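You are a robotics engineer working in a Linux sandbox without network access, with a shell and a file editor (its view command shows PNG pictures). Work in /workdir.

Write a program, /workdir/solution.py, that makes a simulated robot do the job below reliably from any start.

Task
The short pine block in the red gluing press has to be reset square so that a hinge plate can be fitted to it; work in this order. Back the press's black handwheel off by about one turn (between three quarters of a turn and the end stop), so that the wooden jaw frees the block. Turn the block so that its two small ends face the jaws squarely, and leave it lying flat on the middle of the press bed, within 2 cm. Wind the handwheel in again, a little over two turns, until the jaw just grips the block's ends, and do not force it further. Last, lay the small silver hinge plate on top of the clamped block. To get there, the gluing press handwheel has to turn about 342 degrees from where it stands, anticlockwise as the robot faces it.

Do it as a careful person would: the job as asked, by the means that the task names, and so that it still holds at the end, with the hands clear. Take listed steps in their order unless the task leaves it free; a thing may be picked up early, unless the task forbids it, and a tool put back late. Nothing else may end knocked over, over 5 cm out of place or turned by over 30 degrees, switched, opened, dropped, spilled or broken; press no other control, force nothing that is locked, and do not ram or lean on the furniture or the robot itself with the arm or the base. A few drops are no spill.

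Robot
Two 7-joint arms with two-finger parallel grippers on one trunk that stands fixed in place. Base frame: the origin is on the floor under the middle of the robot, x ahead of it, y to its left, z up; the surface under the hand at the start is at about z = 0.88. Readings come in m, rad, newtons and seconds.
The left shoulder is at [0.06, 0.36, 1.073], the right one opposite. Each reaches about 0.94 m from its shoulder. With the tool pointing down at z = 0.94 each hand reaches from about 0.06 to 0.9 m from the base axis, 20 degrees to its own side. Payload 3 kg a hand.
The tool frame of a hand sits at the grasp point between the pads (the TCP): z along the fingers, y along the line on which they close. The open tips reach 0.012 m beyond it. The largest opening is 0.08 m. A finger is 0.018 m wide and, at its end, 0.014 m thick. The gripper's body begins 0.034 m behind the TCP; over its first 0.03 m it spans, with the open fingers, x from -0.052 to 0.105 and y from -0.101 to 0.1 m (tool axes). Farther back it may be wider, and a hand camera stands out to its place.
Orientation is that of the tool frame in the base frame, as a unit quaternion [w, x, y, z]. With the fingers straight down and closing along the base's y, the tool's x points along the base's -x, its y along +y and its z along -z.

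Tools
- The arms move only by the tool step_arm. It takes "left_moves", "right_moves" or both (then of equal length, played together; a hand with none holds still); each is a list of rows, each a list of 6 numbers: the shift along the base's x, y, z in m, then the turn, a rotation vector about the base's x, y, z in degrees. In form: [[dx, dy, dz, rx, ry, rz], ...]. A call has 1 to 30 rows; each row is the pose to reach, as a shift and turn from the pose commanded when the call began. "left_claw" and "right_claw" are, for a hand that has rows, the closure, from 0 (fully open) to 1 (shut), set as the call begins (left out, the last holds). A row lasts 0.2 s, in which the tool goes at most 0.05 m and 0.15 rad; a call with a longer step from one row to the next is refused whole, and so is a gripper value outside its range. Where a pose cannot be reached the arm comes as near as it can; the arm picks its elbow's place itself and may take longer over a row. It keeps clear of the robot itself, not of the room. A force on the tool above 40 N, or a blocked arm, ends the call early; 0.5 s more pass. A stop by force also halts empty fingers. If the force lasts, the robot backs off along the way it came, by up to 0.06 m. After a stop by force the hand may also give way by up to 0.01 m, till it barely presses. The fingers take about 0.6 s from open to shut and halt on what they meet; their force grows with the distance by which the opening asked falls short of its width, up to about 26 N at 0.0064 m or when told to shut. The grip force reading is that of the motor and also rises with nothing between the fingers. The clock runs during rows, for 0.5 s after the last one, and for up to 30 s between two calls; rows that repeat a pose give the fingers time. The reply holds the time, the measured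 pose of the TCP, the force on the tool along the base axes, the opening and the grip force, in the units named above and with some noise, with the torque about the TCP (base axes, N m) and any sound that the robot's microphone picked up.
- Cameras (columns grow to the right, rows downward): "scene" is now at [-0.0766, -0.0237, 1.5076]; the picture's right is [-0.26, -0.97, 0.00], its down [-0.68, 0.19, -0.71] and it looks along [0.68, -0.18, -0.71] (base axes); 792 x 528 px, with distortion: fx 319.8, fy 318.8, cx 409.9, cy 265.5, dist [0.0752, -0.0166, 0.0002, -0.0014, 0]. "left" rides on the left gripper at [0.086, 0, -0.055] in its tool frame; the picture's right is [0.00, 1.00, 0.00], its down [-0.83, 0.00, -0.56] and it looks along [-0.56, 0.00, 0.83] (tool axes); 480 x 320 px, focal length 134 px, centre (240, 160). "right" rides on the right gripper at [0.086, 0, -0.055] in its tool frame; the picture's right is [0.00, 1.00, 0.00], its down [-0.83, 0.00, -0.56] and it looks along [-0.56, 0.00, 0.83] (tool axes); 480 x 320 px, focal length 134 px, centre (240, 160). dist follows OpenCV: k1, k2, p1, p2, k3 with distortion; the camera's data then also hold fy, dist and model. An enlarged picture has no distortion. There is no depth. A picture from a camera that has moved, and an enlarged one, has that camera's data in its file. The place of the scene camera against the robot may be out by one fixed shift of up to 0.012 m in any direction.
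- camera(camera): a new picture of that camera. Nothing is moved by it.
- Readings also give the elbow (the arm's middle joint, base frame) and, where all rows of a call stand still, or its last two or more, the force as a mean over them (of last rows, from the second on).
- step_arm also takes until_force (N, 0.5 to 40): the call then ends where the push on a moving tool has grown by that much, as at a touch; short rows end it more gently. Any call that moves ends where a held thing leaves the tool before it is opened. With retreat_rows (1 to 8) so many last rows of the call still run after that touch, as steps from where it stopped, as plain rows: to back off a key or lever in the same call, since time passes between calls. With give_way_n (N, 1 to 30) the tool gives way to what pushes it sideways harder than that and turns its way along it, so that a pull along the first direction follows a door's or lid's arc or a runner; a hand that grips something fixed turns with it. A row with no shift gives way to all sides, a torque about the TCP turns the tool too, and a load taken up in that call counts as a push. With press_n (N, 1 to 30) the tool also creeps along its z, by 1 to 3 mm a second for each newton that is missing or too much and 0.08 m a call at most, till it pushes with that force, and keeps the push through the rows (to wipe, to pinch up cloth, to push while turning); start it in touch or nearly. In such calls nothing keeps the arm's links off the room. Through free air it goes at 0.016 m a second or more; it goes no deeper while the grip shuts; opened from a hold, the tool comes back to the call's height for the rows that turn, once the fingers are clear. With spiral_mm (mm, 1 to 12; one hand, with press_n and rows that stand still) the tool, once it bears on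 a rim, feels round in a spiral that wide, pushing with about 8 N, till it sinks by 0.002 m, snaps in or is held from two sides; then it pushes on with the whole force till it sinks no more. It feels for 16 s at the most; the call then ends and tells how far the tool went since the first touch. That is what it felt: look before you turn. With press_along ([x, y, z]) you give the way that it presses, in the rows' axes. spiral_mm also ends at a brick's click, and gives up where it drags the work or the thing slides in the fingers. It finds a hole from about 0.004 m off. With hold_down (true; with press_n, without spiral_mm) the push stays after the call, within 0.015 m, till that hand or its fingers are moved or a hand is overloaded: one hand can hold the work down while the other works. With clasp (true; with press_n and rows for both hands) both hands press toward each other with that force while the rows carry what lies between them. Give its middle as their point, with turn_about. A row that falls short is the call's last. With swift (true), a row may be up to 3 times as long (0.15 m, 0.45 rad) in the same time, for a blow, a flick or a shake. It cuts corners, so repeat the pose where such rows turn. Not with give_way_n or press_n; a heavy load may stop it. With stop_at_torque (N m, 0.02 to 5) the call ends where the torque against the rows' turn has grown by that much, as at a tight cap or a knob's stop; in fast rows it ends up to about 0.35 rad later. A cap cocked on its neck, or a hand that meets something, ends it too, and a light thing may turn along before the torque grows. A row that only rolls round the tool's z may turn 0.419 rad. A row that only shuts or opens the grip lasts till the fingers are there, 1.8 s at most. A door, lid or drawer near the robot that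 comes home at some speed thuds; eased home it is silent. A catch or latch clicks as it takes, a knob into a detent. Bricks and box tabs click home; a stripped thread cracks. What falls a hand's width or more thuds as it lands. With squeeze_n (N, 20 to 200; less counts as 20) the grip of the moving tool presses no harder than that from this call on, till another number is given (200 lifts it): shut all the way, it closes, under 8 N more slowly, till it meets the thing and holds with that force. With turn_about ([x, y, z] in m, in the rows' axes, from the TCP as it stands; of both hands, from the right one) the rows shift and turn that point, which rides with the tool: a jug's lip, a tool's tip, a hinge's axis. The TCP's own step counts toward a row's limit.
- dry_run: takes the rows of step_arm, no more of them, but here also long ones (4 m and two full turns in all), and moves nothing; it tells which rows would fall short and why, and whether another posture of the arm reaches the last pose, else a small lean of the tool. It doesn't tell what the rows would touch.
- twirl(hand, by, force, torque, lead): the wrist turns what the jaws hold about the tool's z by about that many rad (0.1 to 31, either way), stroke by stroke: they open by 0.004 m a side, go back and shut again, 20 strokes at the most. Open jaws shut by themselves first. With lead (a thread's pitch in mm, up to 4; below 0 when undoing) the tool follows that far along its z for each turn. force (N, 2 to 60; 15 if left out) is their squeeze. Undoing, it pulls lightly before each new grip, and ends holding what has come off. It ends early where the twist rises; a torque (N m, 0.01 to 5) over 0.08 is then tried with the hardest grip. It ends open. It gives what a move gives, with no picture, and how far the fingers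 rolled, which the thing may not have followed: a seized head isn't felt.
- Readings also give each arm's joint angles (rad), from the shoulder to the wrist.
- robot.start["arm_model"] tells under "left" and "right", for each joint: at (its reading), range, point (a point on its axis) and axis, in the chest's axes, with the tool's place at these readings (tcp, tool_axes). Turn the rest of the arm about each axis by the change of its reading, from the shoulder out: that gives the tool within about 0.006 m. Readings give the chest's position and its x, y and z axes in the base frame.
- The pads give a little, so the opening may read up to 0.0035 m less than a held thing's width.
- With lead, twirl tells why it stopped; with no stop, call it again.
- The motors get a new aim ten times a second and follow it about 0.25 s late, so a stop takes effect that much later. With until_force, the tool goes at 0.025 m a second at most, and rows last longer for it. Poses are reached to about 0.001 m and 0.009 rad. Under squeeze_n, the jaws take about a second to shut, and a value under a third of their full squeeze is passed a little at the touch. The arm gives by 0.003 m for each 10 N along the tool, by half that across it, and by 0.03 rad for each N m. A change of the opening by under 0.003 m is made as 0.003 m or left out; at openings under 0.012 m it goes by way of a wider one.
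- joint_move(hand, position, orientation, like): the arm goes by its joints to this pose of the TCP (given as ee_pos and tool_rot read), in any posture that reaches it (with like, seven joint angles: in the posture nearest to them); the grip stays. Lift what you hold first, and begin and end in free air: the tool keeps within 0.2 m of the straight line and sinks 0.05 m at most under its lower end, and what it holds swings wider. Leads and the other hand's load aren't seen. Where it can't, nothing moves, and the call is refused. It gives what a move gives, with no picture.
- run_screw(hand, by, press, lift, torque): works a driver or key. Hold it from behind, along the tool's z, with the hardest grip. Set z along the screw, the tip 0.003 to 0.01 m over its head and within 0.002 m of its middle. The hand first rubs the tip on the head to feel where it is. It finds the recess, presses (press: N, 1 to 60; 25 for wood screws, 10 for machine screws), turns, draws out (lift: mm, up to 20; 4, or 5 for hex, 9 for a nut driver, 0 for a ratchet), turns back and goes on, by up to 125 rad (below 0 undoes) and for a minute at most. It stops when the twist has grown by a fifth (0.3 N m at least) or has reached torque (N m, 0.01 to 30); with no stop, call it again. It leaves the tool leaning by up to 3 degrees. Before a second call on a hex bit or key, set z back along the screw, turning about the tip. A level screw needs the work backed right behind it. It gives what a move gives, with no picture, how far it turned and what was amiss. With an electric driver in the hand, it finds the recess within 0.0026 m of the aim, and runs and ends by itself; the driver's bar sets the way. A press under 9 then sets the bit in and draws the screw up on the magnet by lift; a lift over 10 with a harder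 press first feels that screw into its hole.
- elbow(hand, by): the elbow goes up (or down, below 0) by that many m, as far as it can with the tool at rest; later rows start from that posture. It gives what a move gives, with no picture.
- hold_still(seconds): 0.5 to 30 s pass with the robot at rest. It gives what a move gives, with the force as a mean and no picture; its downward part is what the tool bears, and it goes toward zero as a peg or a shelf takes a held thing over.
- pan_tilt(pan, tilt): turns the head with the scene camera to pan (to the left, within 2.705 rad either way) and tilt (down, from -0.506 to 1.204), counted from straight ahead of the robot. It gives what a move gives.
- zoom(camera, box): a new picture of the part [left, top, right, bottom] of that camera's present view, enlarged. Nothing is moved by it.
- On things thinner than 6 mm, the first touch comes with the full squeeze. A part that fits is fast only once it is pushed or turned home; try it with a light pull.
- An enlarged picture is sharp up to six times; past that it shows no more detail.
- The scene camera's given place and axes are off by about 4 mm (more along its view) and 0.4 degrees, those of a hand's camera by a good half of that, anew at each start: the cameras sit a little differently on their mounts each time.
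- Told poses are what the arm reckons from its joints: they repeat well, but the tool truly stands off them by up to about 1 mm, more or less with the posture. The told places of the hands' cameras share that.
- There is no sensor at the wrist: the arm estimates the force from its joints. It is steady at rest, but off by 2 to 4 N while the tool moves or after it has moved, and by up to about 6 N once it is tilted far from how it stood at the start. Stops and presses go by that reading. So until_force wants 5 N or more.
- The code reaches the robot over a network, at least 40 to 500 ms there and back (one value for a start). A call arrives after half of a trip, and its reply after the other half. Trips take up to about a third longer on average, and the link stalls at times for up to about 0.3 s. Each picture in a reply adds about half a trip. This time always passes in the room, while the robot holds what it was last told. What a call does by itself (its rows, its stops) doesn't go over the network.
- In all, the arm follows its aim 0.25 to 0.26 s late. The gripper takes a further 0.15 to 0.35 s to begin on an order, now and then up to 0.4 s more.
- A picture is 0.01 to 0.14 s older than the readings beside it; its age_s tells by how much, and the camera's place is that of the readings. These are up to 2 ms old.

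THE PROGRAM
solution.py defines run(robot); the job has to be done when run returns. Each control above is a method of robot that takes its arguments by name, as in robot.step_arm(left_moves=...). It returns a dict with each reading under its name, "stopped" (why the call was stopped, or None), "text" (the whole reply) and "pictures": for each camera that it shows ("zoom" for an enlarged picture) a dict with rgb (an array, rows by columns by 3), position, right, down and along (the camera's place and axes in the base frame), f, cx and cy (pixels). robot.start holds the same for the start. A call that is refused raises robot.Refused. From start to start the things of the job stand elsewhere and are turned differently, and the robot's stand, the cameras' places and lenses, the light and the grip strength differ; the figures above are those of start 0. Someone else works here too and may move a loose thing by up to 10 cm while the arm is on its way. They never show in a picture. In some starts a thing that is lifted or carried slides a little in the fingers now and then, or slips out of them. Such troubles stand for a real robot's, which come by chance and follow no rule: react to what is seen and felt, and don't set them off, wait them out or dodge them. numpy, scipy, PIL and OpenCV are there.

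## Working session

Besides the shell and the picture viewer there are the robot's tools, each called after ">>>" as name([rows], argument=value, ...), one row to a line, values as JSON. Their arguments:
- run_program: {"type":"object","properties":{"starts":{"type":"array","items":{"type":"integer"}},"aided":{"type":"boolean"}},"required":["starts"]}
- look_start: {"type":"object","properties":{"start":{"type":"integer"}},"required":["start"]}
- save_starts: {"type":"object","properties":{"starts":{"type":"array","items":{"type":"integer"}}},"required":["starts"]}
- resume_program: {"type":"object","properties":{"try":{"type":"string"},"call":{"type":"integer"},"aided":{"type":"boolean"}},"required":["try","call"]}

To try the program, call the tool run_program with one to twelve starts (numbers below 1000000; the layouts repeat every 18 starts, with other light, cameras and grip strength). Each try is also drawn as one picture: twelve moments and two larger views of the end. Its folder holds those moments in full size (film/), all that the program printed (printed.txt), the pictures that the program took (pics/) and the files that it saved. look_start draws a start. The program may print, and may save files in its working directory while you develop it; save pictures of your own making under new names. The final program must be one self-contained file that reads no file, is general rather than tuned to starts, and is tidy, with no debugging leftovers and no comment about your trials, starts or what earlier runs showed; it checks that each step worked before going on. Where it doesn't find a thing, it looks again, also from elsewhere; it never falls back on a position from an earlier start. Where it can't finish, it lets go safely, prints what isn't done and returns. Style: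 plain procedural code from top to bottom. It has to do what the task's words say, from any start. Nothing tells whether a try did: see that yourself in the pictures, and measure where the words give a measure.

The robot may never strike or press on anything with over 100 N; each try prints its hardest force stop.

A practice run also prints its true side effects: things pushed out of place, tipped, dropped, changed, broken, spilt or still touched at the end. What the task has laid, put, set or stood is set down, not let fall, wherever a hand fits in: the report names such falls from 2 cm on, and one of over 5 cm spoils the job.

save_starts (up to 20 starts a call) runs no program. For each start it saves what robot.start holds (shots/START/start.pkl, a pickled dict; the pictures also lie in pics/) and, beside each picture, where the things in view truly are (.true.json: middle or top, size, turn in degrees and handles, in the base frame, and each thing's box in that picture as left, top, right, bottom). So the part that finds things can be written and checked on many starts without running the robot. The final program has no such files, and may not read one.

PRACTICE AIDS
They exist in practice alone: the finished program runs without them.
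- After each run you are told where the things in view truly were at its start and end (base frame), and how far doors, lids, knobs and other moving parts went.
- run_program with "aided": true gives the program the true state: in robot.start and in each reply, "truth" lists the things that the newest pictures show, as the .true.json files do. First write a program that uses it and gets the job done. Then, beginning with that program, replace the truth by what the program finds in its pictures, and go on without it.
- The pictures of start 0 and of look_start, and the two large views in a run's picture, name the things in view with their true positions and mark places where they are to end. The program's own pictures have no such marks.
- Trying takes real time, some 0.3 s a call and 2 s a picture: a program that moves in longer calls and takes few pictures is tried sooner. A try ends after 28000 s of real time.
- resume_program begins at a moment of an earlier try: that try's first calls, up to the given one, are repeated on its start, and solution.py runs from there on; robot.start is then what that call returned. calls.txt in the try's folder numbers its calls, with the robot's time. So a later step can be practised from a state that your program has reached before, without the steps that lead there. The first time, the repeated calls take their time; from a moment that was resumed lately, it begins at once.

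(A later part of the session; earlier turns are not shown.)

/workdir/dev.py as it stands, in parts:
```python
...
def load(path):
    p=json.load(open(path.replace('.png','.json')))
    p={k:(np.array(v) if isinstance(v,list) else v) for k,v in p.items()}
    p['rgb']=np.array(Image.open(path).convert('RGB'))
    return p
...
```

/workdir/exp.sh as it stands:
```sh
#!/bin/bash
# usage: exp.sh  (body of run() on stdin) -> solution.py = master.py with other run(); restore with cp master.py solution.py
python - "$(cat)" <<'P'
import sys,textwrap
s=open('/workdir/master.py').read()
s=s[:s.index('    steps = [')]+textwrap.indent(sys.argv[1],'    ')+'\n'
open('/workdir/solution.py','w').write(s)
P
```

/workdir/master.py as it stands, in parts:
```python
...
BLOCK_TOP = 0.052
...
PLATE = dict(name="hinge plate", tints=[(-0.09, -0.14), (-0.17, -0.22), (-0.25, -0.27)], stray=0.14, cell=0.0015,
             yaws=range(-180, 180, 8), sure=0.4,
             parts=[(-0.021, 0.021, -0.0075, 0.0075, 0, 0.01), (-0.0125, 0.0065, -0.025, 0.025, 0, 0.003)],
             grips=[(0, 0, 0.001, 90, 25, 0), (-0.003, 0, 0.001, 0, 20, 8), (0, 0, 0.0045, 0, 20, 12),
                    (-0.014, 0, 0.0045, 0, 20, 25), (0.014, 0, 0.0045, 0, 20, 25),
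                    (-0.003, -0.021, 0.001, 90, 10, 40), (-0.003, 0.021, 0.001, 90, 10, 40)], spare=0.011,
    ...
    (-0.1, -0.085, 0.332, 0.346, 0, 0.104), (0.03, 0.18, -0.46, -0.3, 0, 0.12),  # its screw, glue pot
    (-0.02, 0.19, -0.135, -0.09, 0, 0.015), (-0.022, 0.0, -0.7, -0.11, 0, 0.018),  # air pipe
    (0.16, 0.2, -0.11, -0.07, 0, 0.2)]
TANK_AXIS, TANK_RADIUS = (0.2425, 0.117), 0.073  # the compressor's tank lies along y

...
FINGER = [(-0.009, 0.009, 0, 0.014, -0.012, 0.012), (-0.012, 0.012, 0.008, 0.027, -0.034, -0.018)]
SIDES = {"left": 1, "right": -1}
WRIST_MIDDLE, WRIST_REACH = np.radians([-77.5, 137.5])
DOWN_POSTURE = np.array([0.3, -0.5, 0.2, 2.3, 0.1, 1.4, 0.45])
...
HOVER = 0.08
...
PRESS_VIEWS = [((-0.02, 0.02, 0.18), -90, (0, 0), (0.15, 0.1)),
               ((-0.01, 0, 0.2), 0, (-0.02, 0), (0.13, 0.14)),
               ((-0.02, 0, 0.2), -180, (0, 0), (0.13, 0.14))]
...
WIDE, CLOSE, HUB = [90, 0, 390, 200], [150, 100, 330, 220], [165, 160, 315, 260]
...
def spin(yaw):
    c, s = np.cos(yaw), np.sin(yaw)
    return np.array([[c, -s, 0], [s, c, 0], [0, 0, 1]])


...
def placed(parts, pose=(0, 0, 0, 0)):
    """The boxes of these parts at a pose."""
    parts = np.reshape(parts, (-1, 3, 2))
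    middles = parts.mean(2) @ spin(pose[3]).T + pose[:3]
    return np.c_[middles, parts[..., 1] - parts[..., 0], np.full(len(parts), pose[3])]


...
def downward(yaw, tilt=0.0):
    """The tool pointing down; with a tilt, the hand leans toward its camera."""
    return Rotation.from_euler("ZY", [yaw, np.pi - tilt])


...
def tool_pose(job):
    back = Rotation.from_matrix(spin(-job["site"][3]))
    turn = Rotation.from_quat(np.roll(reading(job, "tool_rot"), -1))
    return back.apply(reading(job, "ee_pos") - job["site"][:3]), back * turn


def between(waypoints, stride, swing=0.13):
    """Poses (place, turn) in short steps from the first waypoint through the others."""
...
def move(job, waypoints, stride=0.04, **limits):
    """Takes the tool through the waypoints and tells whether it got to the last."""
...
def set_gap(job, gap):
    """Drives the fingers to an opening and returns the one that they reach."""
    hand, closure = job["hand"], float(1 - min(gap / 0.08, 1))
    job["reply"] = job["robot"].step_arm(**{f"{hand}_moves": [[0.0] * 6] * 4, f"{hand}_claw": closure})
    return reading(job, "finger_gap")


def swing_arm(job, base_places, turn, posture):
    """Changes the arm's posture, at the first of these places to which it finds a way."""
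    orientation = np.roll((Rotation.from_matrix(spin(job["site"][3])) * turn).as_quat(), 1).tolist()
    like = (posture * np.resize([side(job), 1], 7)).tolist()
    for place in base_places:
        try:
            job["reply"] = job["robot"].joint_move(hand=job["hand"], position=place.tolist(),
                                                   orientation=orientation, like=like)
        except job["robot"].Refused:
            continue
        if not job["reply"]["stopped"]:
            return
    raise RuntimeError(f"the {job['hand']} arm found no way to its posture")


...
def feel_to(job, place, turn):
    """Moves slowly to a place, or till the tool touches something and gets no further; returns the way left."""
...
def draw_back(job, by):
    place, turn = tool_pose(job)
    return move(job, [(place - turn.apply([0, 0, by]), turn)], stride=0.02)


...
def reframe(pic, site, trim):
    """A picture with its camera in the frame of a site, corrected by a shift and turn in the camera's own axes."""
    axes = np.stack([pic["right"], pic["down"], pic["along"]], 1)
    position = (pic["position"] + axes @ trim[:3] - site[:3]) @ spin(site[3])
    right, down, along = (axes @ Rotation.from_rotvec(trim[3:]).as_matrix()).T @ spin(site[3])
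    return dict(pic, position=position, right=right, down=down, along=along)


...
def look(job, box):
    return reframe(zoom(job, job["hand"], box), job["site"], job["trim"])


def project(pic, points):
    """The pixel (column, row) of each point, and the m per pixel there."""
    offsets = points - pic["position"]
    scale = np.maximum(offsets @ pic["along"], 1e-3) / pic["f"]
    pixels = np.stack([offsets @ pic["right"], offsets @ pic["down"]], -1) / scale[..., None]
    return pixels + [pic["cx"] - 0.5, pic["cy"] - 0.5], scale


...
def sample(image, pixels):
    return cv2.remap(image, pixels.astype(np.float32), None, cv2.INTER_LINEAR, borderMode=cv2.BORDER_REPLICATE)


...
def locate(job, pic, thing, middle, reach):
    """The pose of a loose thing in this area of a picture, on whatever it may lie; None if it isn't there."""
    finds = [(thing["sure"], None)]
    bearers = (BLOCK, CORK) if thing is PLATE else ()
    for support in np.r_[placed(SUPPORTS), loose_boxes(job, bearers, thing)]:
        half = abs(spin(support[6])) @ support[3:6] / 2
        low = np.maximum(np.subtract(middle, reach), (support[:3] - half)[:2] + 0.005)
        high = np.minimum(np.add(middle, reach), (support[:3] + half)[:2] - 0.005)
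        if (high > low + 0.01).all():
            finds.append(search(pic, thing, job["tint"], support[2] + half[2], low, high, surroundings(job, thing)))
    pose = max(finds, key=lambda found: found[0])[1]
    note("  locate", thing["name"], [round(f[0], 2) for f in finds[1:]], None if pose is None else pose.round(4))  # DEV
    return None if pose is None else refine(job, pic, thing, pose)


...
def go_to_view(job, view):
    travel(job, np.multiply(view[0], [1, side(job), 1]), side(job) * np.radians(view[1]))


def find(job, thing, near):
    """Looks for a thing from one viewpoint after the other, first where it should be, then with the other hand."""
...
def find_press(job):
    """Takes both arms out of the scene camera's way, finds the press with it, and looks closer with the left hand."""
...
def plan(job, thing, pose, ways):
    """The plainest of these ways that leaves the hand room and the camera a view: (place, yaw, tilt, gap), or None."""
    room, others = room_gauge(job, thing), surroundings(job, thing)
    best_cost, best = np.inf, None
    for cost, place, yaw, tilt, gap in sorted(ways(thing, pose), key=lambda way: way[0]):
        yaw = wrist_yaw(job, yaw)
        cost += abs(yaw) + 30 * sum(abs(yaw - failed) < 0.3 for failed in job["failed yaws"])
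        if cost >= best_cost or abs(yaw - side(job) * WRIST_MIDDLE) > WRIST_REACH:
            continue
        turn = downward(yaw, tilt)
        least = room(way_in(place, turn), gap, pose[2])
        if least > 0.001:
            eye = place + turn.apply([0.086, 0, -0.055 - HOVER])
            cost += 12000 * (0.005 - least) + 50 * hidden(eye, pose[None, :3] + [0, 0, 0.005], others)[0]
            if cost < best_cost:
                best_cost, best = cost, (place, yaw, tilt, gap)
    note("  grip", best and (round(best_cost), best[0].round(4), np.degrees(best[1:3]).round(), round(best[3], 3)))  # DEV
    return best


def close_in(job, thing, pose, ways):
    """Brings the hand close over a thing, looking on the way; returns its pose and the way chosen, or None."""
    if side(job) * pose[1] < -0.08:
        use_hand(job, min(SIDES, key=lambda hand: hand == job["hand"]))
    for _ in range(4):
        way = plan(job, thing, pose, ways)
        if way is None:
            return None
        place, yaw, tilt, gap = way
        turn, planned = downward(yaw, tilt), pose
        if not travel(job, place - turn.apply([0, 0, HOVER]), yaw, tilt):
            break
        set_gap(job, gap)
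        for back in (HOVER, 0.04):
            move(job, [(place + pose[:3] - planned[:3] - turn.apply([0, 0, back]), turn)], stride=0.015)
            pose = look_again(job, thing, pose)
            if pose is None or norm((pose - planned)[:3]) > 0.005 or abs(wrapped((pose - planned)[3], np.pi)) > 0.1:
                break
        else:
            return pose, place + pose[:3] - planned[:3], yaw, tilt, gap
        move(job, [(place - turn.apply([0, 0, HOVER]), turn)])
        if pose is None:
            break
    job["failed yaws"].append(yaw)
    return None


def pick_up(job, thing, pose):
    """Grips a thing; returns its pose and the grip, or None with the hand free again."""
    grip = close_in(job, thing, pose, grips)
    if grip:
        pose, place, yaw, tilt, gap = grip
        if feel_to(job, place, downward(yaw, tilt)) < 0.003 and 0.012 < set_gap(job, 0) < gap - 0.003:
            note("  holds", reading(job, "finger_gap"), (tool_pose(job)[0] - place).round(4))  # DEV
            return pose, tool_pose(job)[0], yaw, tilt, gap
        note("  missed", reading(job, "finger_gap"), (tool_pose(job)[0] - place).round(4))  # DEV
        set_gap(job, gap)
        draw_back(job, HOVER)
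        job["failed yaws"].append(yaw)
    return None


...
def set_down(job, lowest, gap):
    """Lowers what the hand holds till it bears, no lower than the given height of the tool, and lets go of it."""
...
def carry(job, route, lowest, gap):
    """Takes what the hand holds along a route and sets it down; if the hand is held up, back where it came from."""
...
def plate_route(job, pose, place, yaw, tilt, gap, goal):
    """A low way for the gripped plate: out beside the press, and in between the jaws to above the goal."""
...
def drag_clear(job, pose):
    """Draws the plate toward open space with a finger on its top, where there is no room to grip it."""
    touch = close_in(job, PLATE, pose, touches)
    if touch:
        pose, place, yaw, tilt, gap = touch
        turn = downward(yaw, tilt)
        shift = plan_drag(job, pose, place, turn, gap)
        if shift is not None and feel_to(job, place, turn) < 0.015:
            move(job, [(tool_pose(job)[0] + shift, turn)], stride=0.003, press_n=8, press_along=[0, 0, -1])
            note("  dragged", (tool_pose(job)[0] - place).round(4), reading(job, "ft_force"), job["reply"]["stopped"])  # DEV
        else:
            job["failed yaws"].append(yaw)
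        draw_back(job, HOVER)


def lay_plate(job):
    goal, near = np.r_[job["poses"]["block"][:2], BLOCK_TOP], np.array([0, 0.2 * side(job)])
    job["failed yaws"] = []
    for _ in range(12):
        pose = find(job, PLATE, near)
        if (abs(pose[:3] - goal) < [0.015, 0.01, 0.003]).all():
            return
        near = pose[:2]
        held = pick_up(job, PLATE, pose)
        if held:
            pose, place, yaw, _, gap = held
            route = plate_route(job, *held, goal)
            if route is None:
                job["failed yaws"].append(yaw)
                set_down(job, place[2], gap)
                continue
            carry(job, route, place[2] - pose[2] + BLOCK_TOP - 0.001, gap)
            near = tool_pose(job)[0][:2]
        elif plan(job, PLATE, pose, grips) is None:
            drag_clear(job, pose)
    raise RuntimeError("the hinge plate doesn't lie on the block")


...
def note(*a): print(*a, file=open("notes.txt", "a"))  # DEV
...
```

View /workdir/v/m.png

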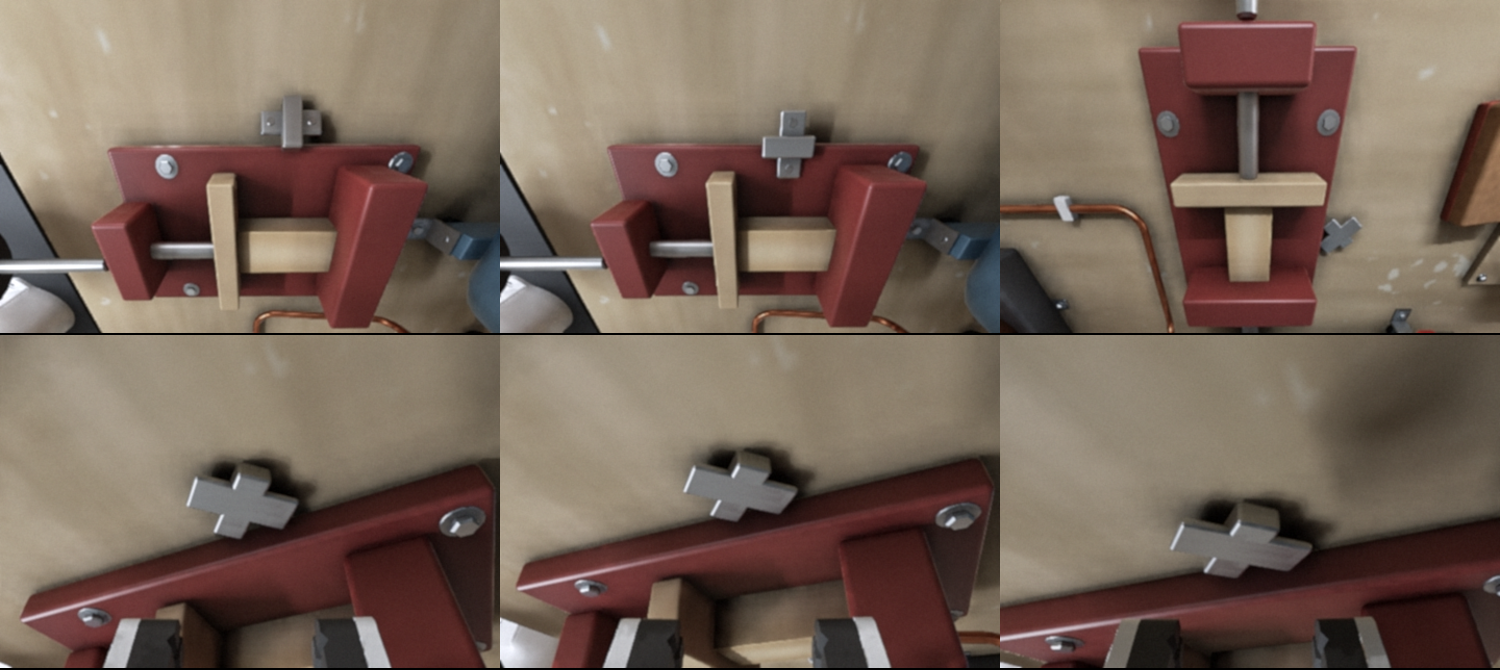

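```bash
cd /workdir && python - <<'E'
s=open('master.py').read()
def rep(a,b,n=1):
    global s
    assert s.count(a)==n,(s.count(a),a)
    s=s.replace(a,b)
rep('''(support[:3] - half)[:2] + 0.005)''','''(support[:3] - half)[:2] - 0.002)''')
rep('''(support[:3] + half)[:2] - 0.005)''','''(support[:3] + half)[:2] + 0.002)''')
rep('''        if feel_to(job, place, downward(yaw, tilt)) < 0.003 and 0.012 < set_gap(job, 0) < gap - 0.003:
''','''        widths = placed(thing["parts"])[:, 3:5] - PAD_GIVE
        if feel_to(job, place, downward(yaw, tilt)) < 0.003 and abs(set_gap(job, 0) - widths).min() < 0.003:
''')
rep('''    """Grips a thing; returns its pose and the grip, or None with the hand free again."""''',
    '''    """Grips a thing by two of its faces; returns its pose and the grip, or None with the hand free again."""''')
rep('''SIDES = {"left": 1, "right": -1}
''','''PAD_GIVE = 0.001
SIDES = {"left": 1, "right": -1}
''')
rep('''        draw_back(job, HOVER)
        job["failed yaws"].append(yaw)
    return None
''','''        draw_back(job, HOVER)
    return None
''')
rep('''        else:
            return pose, place + pose[:3] - planned[:3], yaw, tilt, gap
''','''        else:
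            job["failed yaws"].append(yaw)
            return pose, place + pose[:3] - planned[:3], yaw, tilt, gap
''')
rep('''        else:
            job["failed yaws"].append(yaw)
        draw_back(job, HOVER)
''','''        draw_back(job, HOVER)
''')
rep('''        near = pose[:2]
        held = pick_up(job, PLATE, pose)
        if held:
            pose, place, yaw, _, gap = held
            route = plate_route(job, *held, goal)
            if route is None:
                job["failed yaws"].append(yaw)
                set_down(job, place[2], gap)
                continue
            carry(job, route, place[2] - pose[2] + BLOCK_TOP - 0.001, gap)
            near = tool_pose(job)[0][:2]
        elif plan(job, PLATE, pose, grips) is None:
            drag_clear(job, pose)
''','''        if norm(pose[:2] - near) > 0.015:
            job["failed yaws"] = []
        near = pose[:2]
        held = pick_up(job, PLATE, pose)
        if held:
            pose, place, _, _, gap = held
            route = plate_route(job, *held, goal)
            if route is None:
                set_down(job, place[2], gap)
            else:
                carry(job, route, place[2] - pose[2] + BLOCK_TOP - 0.001, gap)
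                near = tool_pose(job)[0][:2]
        elif len(job["failed yaws"]) > 1 or plan(job, PLATE, pose, grips) is None:
            drag_clear(job, pose)
''')
rep('''30 * sum(abs(yaw - failed) < 0.3 for failed in job["failed yaws"])''','''30 * sum(abs(yaw - tried) < 0.3 for tried in job["failed yaws"])''')
s=s.replace('failed yaws','tried yaws')
rep('''where there is no room to grip it."""''','''where it can't be gripped."""''')
open('master.py','w').write(s)
E
grep -n "tried yaws" master.py
cat > v/drop_body.txt <<'E'
rng = np.random.default_rng(int(abs(robot.start["left_joint angles"][0] * 1e5 + robot.start["right_joint angles"][0] * 1e7)) + SEED)
find_press(job)
PRE
def truth(tag):
    r = job["robot"].camera(camera=job["hand"])
    for t in r.get("truth", []):
        if t.get("name") == "hinge plate":
            note("TRUTH", tag, ((np.array(t["centre"]) - job["site"][:3]) @ spin(job["site"][3])).round(3), t["yaw"], t["tilt"])
near = np.array([0, 0.2])
goal = np.r_[job["poses"]["block"][:2], BLOCK_TOP]
for y in DROPS:
    held = None
    for _ in range(4):
        job["tried yaws"] = [0, -np.pi] * 2 if rng.random() < 0.5 else []
        pose = find(job, PLATE, near)
        held = pick_up(job, PLATE, pose)
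        if held: break
    pose, place, yaw, tilt, gap = held
    route = plate_route(job, *held, goal)
    sgn = np.copysign(1, pose[1])
    off = route[-1][0] - [*goal[:2], route[-1][0][2]]
    poses = between(route[4:], 0.002)
    k = np.argmin([abs((p - off)[1] - sgn * y) for p, _ in poses])
    move(job, route[:5] + poses[:k + 1][::-8][::-1], stride=0.02)
    set_gap(job, gap)
    draw_back(job, HOVER)
    go_to_view(job, PRESS_VIEWS[0])
    cv2.imwrite(f"drop_{y:.3f}.png", look(job, WIDE)["rgb"][..., ::-1])
    note("=== DROP", round(sgn * y, 3), "t", job["reply"]["time_s"])
    truth("dropped")
    try:
        lay_plate(job)
        truth("laid")
    except RuntimeError as e:
        note("FAILED", e)
        truth("failed")
        break
    near = np.array([0, 0])
E
sed -e 's/DROPS/[0.085, 0.075, 0.05, 0.035, 0.025, 0.015]/' -e 's/SEED/0/' -e 's/^PRE$/measure_jaw(job); find(job, BLOCK, (0, 0))/' v/drop_body.txt | ./exp.sh; python -m py_compile solution.py
```

```text
715:        cost += abs(yaw) + 30 * sum(abs(yaw - tried) < 0.3 for tried in job["tried yaws"])
748:            job["tried yaws"].append(yaw)
753:    job["tried yaws"].append(yaw)
819:    job["tried yaws"] = []
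909:    job["tried yaws"] = []
915:            job["tried yaws"] = []
926:        elif len(job["tried yaws"]) > 1 or plan(job, PLATE, pose, grips) is None:
```

>>> resume_program(try="024_start36", call=206, aided=true)

```text
start 36: the program ran to its end; ended at 986 s after 205 calls; force stops 0; side effects: none; picture: runs/026_start36/film.png
truly, at the start (base frame, m): gluing press handwheel middle [0.278, -0.107, 0.952], turned to 432.0 degrees (shut 0.0, open 1080.0); pine offcut middle [0.568, -0.055, 0.916], turned 26.0 degrees; gluing press bed top [0.563, -0.1, 0.9], turned -90.0 degrees; hinge plate middle [0.56, 0.034, 0.885], turned -105.0 degrees; compressor regulator middle [0.74, 0.005, 1.13], turned to -0.0 degrees (shut 0.0, open 180.0); compressor switch middle [0.748, 0.05, 1.08], turned to -7.0 degrees (shut -7.0, open 7.0); compressor relief pull middle [0.712, -0.07, 1.01], slid to -0.0 (shut 0.0, open 0.008); gluing press jaw middle [0.503, -0.1, 0.922], slid to 0.012 (shut 0.0, open 0.03); compressor drain valve middle [0.715, 0.153, 0.935], turned to -0.0 degrees (shut 0.0, open 90.0); front right screw middle [0.47, 0.239, 0.982], turned to 0.0 degrees (shut 0.0, open 1800.0); cork sanding block middle [0.507, 0.15, 0.896], turned 8.0 degrees; glue pot switch middle [0.596, -0.518, 0.906], turned to -7.0 degrees (shut -7.0, open 7.0); carpenter pencil middle [0.83, 0.099, 0.884], turned 70.0 degrees; glue brush middle [0.408, -0.562, 0.887], turned 80.0 degrees; drill driver direction switch middle [0.811, 0.427, 1.116], turned to 7.0 degrees (shut -7.0, open 7.0); drill driver middle [0.813, 0.415, 1.022], turned 100.0 degrees
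truly, at the end (base frame, m): gluing press handwheel middle [0.278, -0.098, 0.943], turned to 913.1 degrees (shut 0.0, open 1080.0); pine offcut middle [0.575, -0.1, 0.916], turned 0.0 degrees; gluing press bed top [0.563, -0.1, 0.9], turned -90.0 degrees; hinge plate middle [0.57, -0.203, 0.896], turned -175.0 degrees; gluing press jaw middle [0.516, -0.1, 0.922], slid to 0.0254 (shut 0.0, open 0.03); front left screw middle [0.47, 0.501, 0.982], turned to 0.0 degrees (shut 0.0, open 1800.0); compressor relief pull middle [0.712, -0.07, 1.01], slid to -0.0 (shut 0.0, open 0.008); cork sanding block middle [0.507, 0.15, 0.896], turned 8.0 degrees; glue brush middle [0.408, -0.562, 0.887], turned 80.0 degrees; glue pot switch middle [0.596, -0.518, 0.906], turned to -7.0 degrees (shut -7.0, open 7.0); drill driver direction switch middle [0.811, 0.427, 1.116], turned to 7.0 degrees (shut -7.0, open 7.0); compressor regulator middle [0.74, 0.005, 1.13], turned to -0.0 degrees (shut 0.0, open 180.0); steel knobs drawer middle [0.845, 0.305, 1.226], slid to 0.0 (shut 0.0, open 0.13); drill driver middle [0.813, 0.415, 1.022], turned 100.0 degrees; red plugs drawer middle [0.845, 0.305, 1.307], slid to 0.0 (shut 0.0, open 0.13); compressor drain valve middle [0.715, 0.153, 0.935], turned to -0.0 degrees (shut 0.0, open 90.0)
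truly, parts that move: gluing press handwheel turns from 0 (shut) to 1080 (open) degrees: 432 at the start, 432 to 913.2 on the way, 913.1 at the end; compressor regulator turns from 0 (shut) to 180 (open) degrees: -0 at the start, -0 to -0 on the way, -0 at the end; compressor switch turns from -7 (shut) to 7 (open) degrees: -7 at the start, -7 to -7 on the way, -7 at the end; compressor relief pull slides from 0 (shut) to 8 (open) mm: -0 at the start, -0 to -0 on the way, -0 at the end; gluing press jaw slides from 0 (shut) to 30 (open) mm: 12 at the start, 12 to 25.4 on the way, 25.4 at the end; compressor drain valve turns from 0 (shut) to 90 (open) degrees: -0 at the start, -0 to -0 on the way, -0 at the end; front right screw turns from 0 (shut) to 1800 (open) degrees: 0 at the start, 0 to 0 on the way, 0 at the end; glue pot switch turns from -7 (shut) to 7 (open) degrees: -7 at the start, -7 to -7 on the way, -7 at the end
```

```bash
cd /workdir && cat > rep2.py <<'E'
import sys,glob,re
for d in sorted(glob.glob(f'runs/{sys.argv[1]}_start*')):
    print('==',d)
    for l in open(d+'/notes.txt'):
        l=l.rstrip()
        if 'cork' in l: continue
        if len(sys.argv)<3 and not l.startswith(('===','TRUTH','FAILED','  missed','  dragged','  carried False')): continue
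        print(re.sub(r' +',' ',l.replace('array','').replace('hinge plate','pl').replace('locate','loc'))[:110])
E
python rep2.py 026 all | tail -n +8; python - <<'E'
from PIL import Image
import glob
fs=sorted(glob.glob('runs/026_start36/drop_*.png'))[::-1]+sorted(glob.glob('runs/026_start36/pics/*zoom*.png'))[-6:]
fs=fs[:9]
W=Image.new('RGB',(1260,280*((len(fs)+2)//3)))
for i,f in enumerate(fs):
    im=Image.open(f).convert('RGB'); W.paste(im.resize((420,280)),((i%3)*420,(i//3)*280))
W.save('v/m.png'); print(fs)
E
```

```text
 loc pl [0.76] [-0.0045 0.1334 0. -1.885 ]
 loc pl [0.68] [-0.0039 0.1323 0. -1.7453]
 holds 0.0487 [0.0006 0.0002 0.0001]
 route 0.045 -180.0
=== DROP 0.085 t 514.5
TRUTH dropped [0.014 0.086 0.025] 180.0 0
 loc pl [0.18, 0.6, 0.03] [ 0.012 0.0855 0.02 -3.1416]
 grip (19, ([0.0116, 0.0855, 0.0365]), ([-179., 0.]), 0.026)
 loc pl [0.3, 0.71] [ 0.0096 0.0865 0.02 -3.1416]
 loc pl [0.38, 0.84] [ 0.009 0.0864 0.02 -3.1416]
 holds 0.0146 [-0.0006 -0.0008 0.0006]
 route 0.064 -180.0
 carried True None 0.0146 [ 0.011 -0.002 0.082]
 set down 0.0009 0.0146 [-1.7, 2.2, 0.7]
 loc pl [0.03, 0.07, 0.7] [ 0.014 -0.0022 0.052 -3.1416]
TRUTH laid [ 0.017 -0.002 0.057] -180.0 0
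 loc pl [0.03, 0.06, 0.69] [ 0.014 -0.0022 0.052 -3.1416]
 grip (8, ([ 0.0176, -0.0027, 0.065 ]), ([0., 0.]), 0.061)
 loc pl [0.0, 0.01, 0.78] [ 0.0156 -0.0022 0.052 -3.1416]
 loc pl [0.0, 0.01, 0.59] [ 0.016 -0.0022 0.052 -3.1416]
 holds 0.0487 [-0.0001 -0.0003 0.0005]
 route 0.064 0.0
=== DROP -0.075 t 597.5
TRUTH dropped [ 0.016 -0.078 0.025] 179.0 0
 loc pl [0.17, 0.05, 0.03] None
 loc pl [0.17, 0.06, 0.03] None
 loc pl [0.02, 0.57, 0.06] [ 0.0135 -0.079 0.02 -3.1416]
 grip (21, ([ 0.0136, -0.0787, 0.0365]), ([-181., 0.]), 0.026)
 loc pl [0.0, 0.74] [ 0.0131 -0.079 0.02 -3.1416]
 hidden look 0.92 0.72
 holds 0.0146 [-0.0007 -0.0002 0.0004]
 route 0.064 -180.0
 carried True None 0.0146 [ 0.011 -0.001 0.081]
 set down 0.0048 0.0146 [-0.8, -0.4, 8.1]
 loc pl [0.02, 0.07, 0.67] [ 0.014 -0.0022 0.052 -3.1416]
TRUTH laid [ 0.017 -0.002 0.057] 180.0 0
 loc pl [0.03, 0.07, 0.7] [ 0.014 -0.0022 0.052 -3.1416]
 grip (68, ([ 0.0175, -0.0029, 0.065 ]), ([-0., 0.]), 0.061)
 loc pl [0.0, 0.01, 0.77] [ 0.0155 -0.0022 0.052 -3.1416]
 loc pl [0.0, 0.0, 0.59] [ 0.0159 -0.0022 0.052 -3.1416]
 holds 0.0487 [ 0. -0. 0.0002]
 route 0.064 0.0
=== DROP -0.05 t 699.9
TRUTH dropped [ 0.011 -0.05 0.025] 180.0 0
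 loc pl [0.17, 0.05, 0.03] None
 loc pl [0.18, 0.06, 0.03] None
 loc pl [0.02, 0.37, 0.21] None
 loc pl [0.02, 0.29, 0.05] None
 loc pl [0.03, 0.87, 0.11] [ 0.0085 -0.052 0.02 -3.1416]
 grip None
 grip None
 grip (3, ([ 0.0082, -0.0508, 0.042 ]), ([-150., 0.]), 0)
 loc pl [0.0, 0.83] [ 0.0077 -0.0513 0.02 -3.1416]
 hidden look 0.89 0.83
 drag [-0.01 -0.01732051 0. ]
 dragged [-0.0091 -0.0174 0.0002] [-0.6, 4.3, 7.9] None
 loc pl [0.02, 0.54, 0.12] [-0.0015 -0.0685 0.02 -3.1416]
 grip (17, ([-0.0008, -0.0671, 0.0365]), ([-1., 0.]), 0.026)
 hidden look 0.93 0.52
 hidden look 0.82 0.19
 holds 0.0146 [-0.0001 0.0005 -0.0001]
 route 0.064 0.0
 carried True None 0.0146 [ 0.01 -0.001 0.08 ]
 set down 0.0011 0.0146 [-1.5, 0.0, 1.5]
 loc pl [0.02, 0.06, 0.72] [ 0.0095 -0.0007 0.052 -3.1416]
TRUTH laid [ 0.013 -0.001 0.057] -180.0 0
 loc pl [0.03, 0.07, 0.72] [ 0.0095 -0.0007 0.052 -3.1416]
 grip (68, ([ 0.0139, -0.0019, 0.065 ]), ([0., 0.]), 0.061)
 loc pl [0.0, 0.0, 0.76] [ 0.0119 -0.0007 0.052 -3.1416]
 loc pl [0.0, 0.0, 0.62] [ 0.0122 -0.0022 0.052 -3.1416]
 holds 0.0487 [0.0004 0.0004 0.0001]
 route 0.064 0.0
=== DROP -0.035 t 844.3
TRUTH dropped [ 0.009 -0.102 0.016] -175.0 29
 loc pl [0.17, 0.05, 0.03] None
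 loc pl [0.18, 0.06, 0.03] None
 loc pl [0.02, 0.18, 0.02] None
 loc pl [0.02, 0.16, 0.02] None
 loc pl [0.03, 0.28, 0.03] None
 loc pl [0.25, 0.04, 0.01, 0.01] None
site [ 0.5619 -0.1007 0.88 -0.005 ] [ 0.0014 0.0048 -0. 0.0102 -0.0041 0.0054] 0.61
 loc pl [0.03, 0.22, 0.03] None
 loc pl [0.02, 0.18, 0.02] None
 loc pl [0.03, 0.3, 0.04] None
 loc pl [0.15, 0.17] None
 loc pl [0.17, 0.17] None
 loc pl [0.28, 0.05, 0.01] None
FAILED the pl is nowhere to be seen
TRUTH failed [ 0.009 -0.102 0.016] -175.0 29
['runs/026_start36/drop_0.085.png', 'runs/026_start36/drop_0.075.png', 'runs/026_start36/drop_0.050.png', 'runs/026_start36/drop_0.035.png', 'runs/026_start36/pics/454_zoom.png', 'runs/026_start36/pics/456_zoom.png', 'runs/026_start36/pics/459_zoom.png', 'runs/026_start36/pics/461_zoom.png', 'runs/026_start36/pics/463_zoom.png']
```

View /workdir/v/m.png

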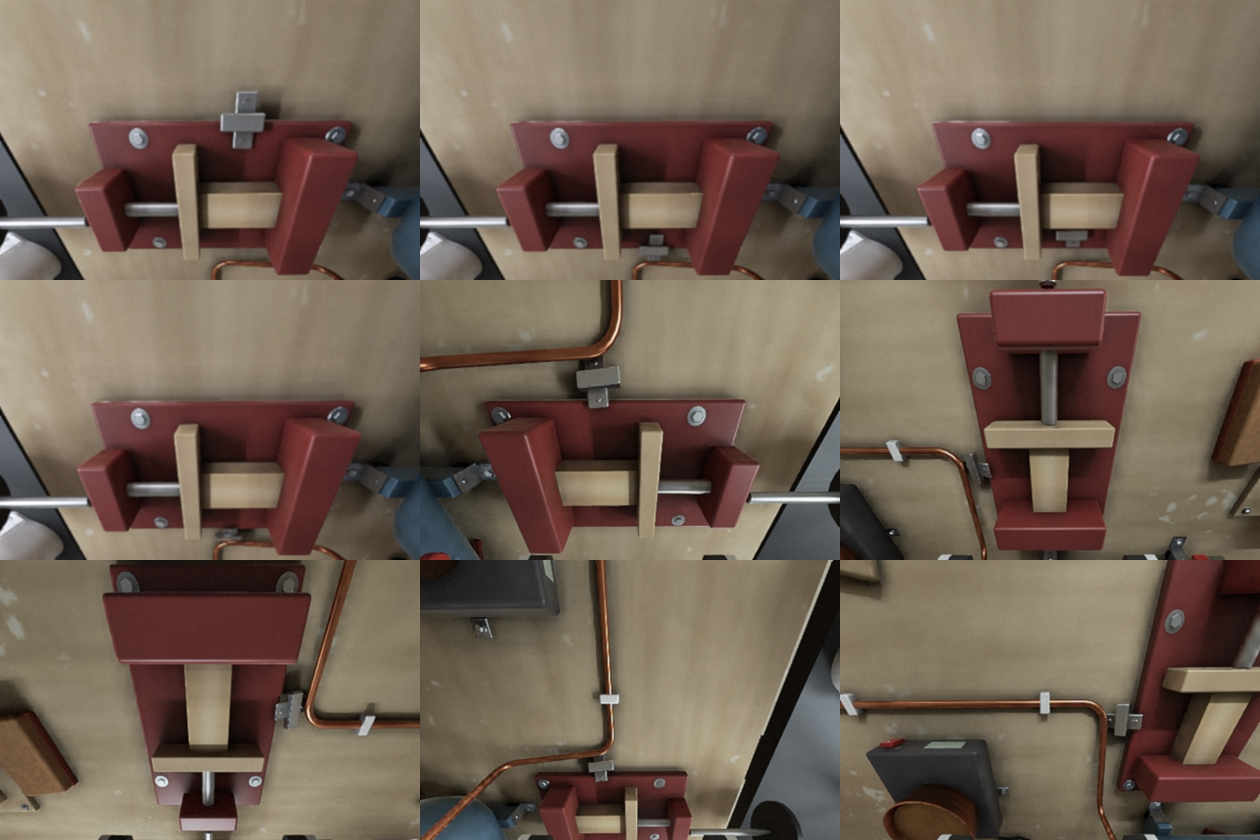

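```bash
cd /workdir && cat runs/026_start36/pics/463_zoom.json | head -c 600; echo; python - <<'E'
import json,cv2,numpy as np, importlib.util
spec=importlib.util.spec_from_file_location('m','master.py'); m=importlib.util.module_from_spec(spec); spec.loader.exec_module(m)
site=np.array([0.5619,-0.1007,0.88,-0.005]); trim=np.array([0.0014,0.0048,0,0.0102,-0.0041,0.0054])
outs=[]
for n in (454,459,463):
    j=json.load(open(f'runs/026_start36/pics/{n}_zoom.json'))
    print(list(j)) if n==454 else 0
    pic={k:np.array(v) if isinstance(v,list) else v for k,v in j.items()}
    pic['rgb']=cv2.imread(f'runs/026_start36/pics/{n}_zoom.png')
    for a,b in (('f','focal'),('position','pos')):
        if a not in pic and b in pic: pic[a]=pic[b]
    pic=m.reframe(pic,site,trim)
    xs=np.arange(-0.06,0.22,0.0006); ys=np.arange(-0.04,-0.2,-0.0006)
    g=np.stack(np.meshgrid(xs,ys,[0.008]),-1)[:,:,0]
    im=m.sample(pic['rgb'],m.project(pic,g)[0])
    for x in np.arange(-0.05,0.22,0.05):
        c=int((x+0.06)/0.0006); cv2.line(im,(c,0),(c,999),(0,255,0),1); cv2.putText(im,f'{x:.2f}',(c+2,12),0,0.4,(255,255,255))
    for y in np.arange(-0.06,-0.2,-0.02):
        r=int((-0.04-y)/0.0006); cv2.line(im,(0,r),(999,r),(255,255,0),1); cv2.putText(im,f'{y:.2f}',(0,r-2),0,0.4,(255,255,255))
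    outs.append(im)
cv2.imwrite('v/m.png',np.hstack(outs))
E
```

```text
{"position": [0.4943, -0.3013, 1.1539], "right": [0.0061, 1.0, 0.0024], "down": [0.827, -0.0065, 0.5622], "along": [0.5622, -0.0014, -0.827], "f": 214.8, "cx": 240.0, "cy": 256.0, "age_s": 0.017}
['position', 'right', 'down', 'along', 'f', 'cx', 'cy', 'age_s']
```

View /workdir/v/m.png

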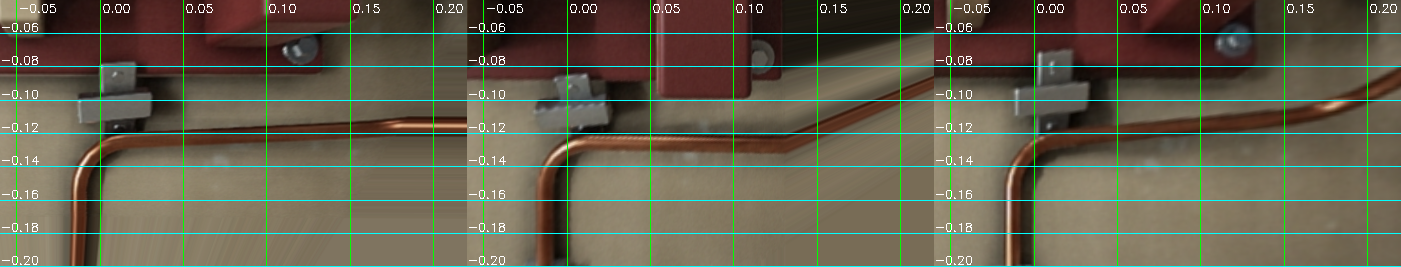

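```bash
cd /workdir && python - <<'E'
s=open('master.py').read()
a='''    (-0.02, 0.19, -0.135, -0.09, 0, 0.015), (-0.022, 0.0, -0.7, -0.11, 0, 0.018),  # air pipe
    (0.16, 0.2, -0.11, -0.07, 0, 0.2)]
'''
b='''    (-0.022, 0.0, -0.7, -0.12, 0, 0.018), (-0.02, 0.08, -0.132, -0.116, 0, 0.024),  # air pipe, on the bench
    (0.08, 0.19, -0.128, -0.1, 0, 0.06), (0.16, 0.2, -0.11, -0.07, 0, 0.2)]  # and up to the compressor
'''
assert a in s
open('master.py','w').write(s.replace(a,b))
t=open('v/drop_body.txt').read()
t=t.replace('''    route = plate_route(job, *held, goal)
''','''    if abs(pose[1]) < 0.012:
        want = 1e-4 if rng.random() < 0.85 else -1e-4
        place = place + [0, want - pose[1], 0]; pose = pose + [0, want - pose[1], 0, 0]
    route = plate_route(job, pose, place, yaw, tilt, gap, goal)
''').replace('''f"drop_{y:.3f}.png"''','''f"drop_{int(job['reply']['time_s']):04d}.png"''')
open('v/drop_body.txt','w').write(t)
E
sed -e 's/DROPS/rng.uniform(0.018, 0.112, 7)/' -e 's/SEED/0/' -e 's/^PRE$/back_off(job); square_block(job); wind_in(job)/' v/drop_body.txt | ./exp.sh; python -m py_compile solution.py
```

```text
(no output)
```

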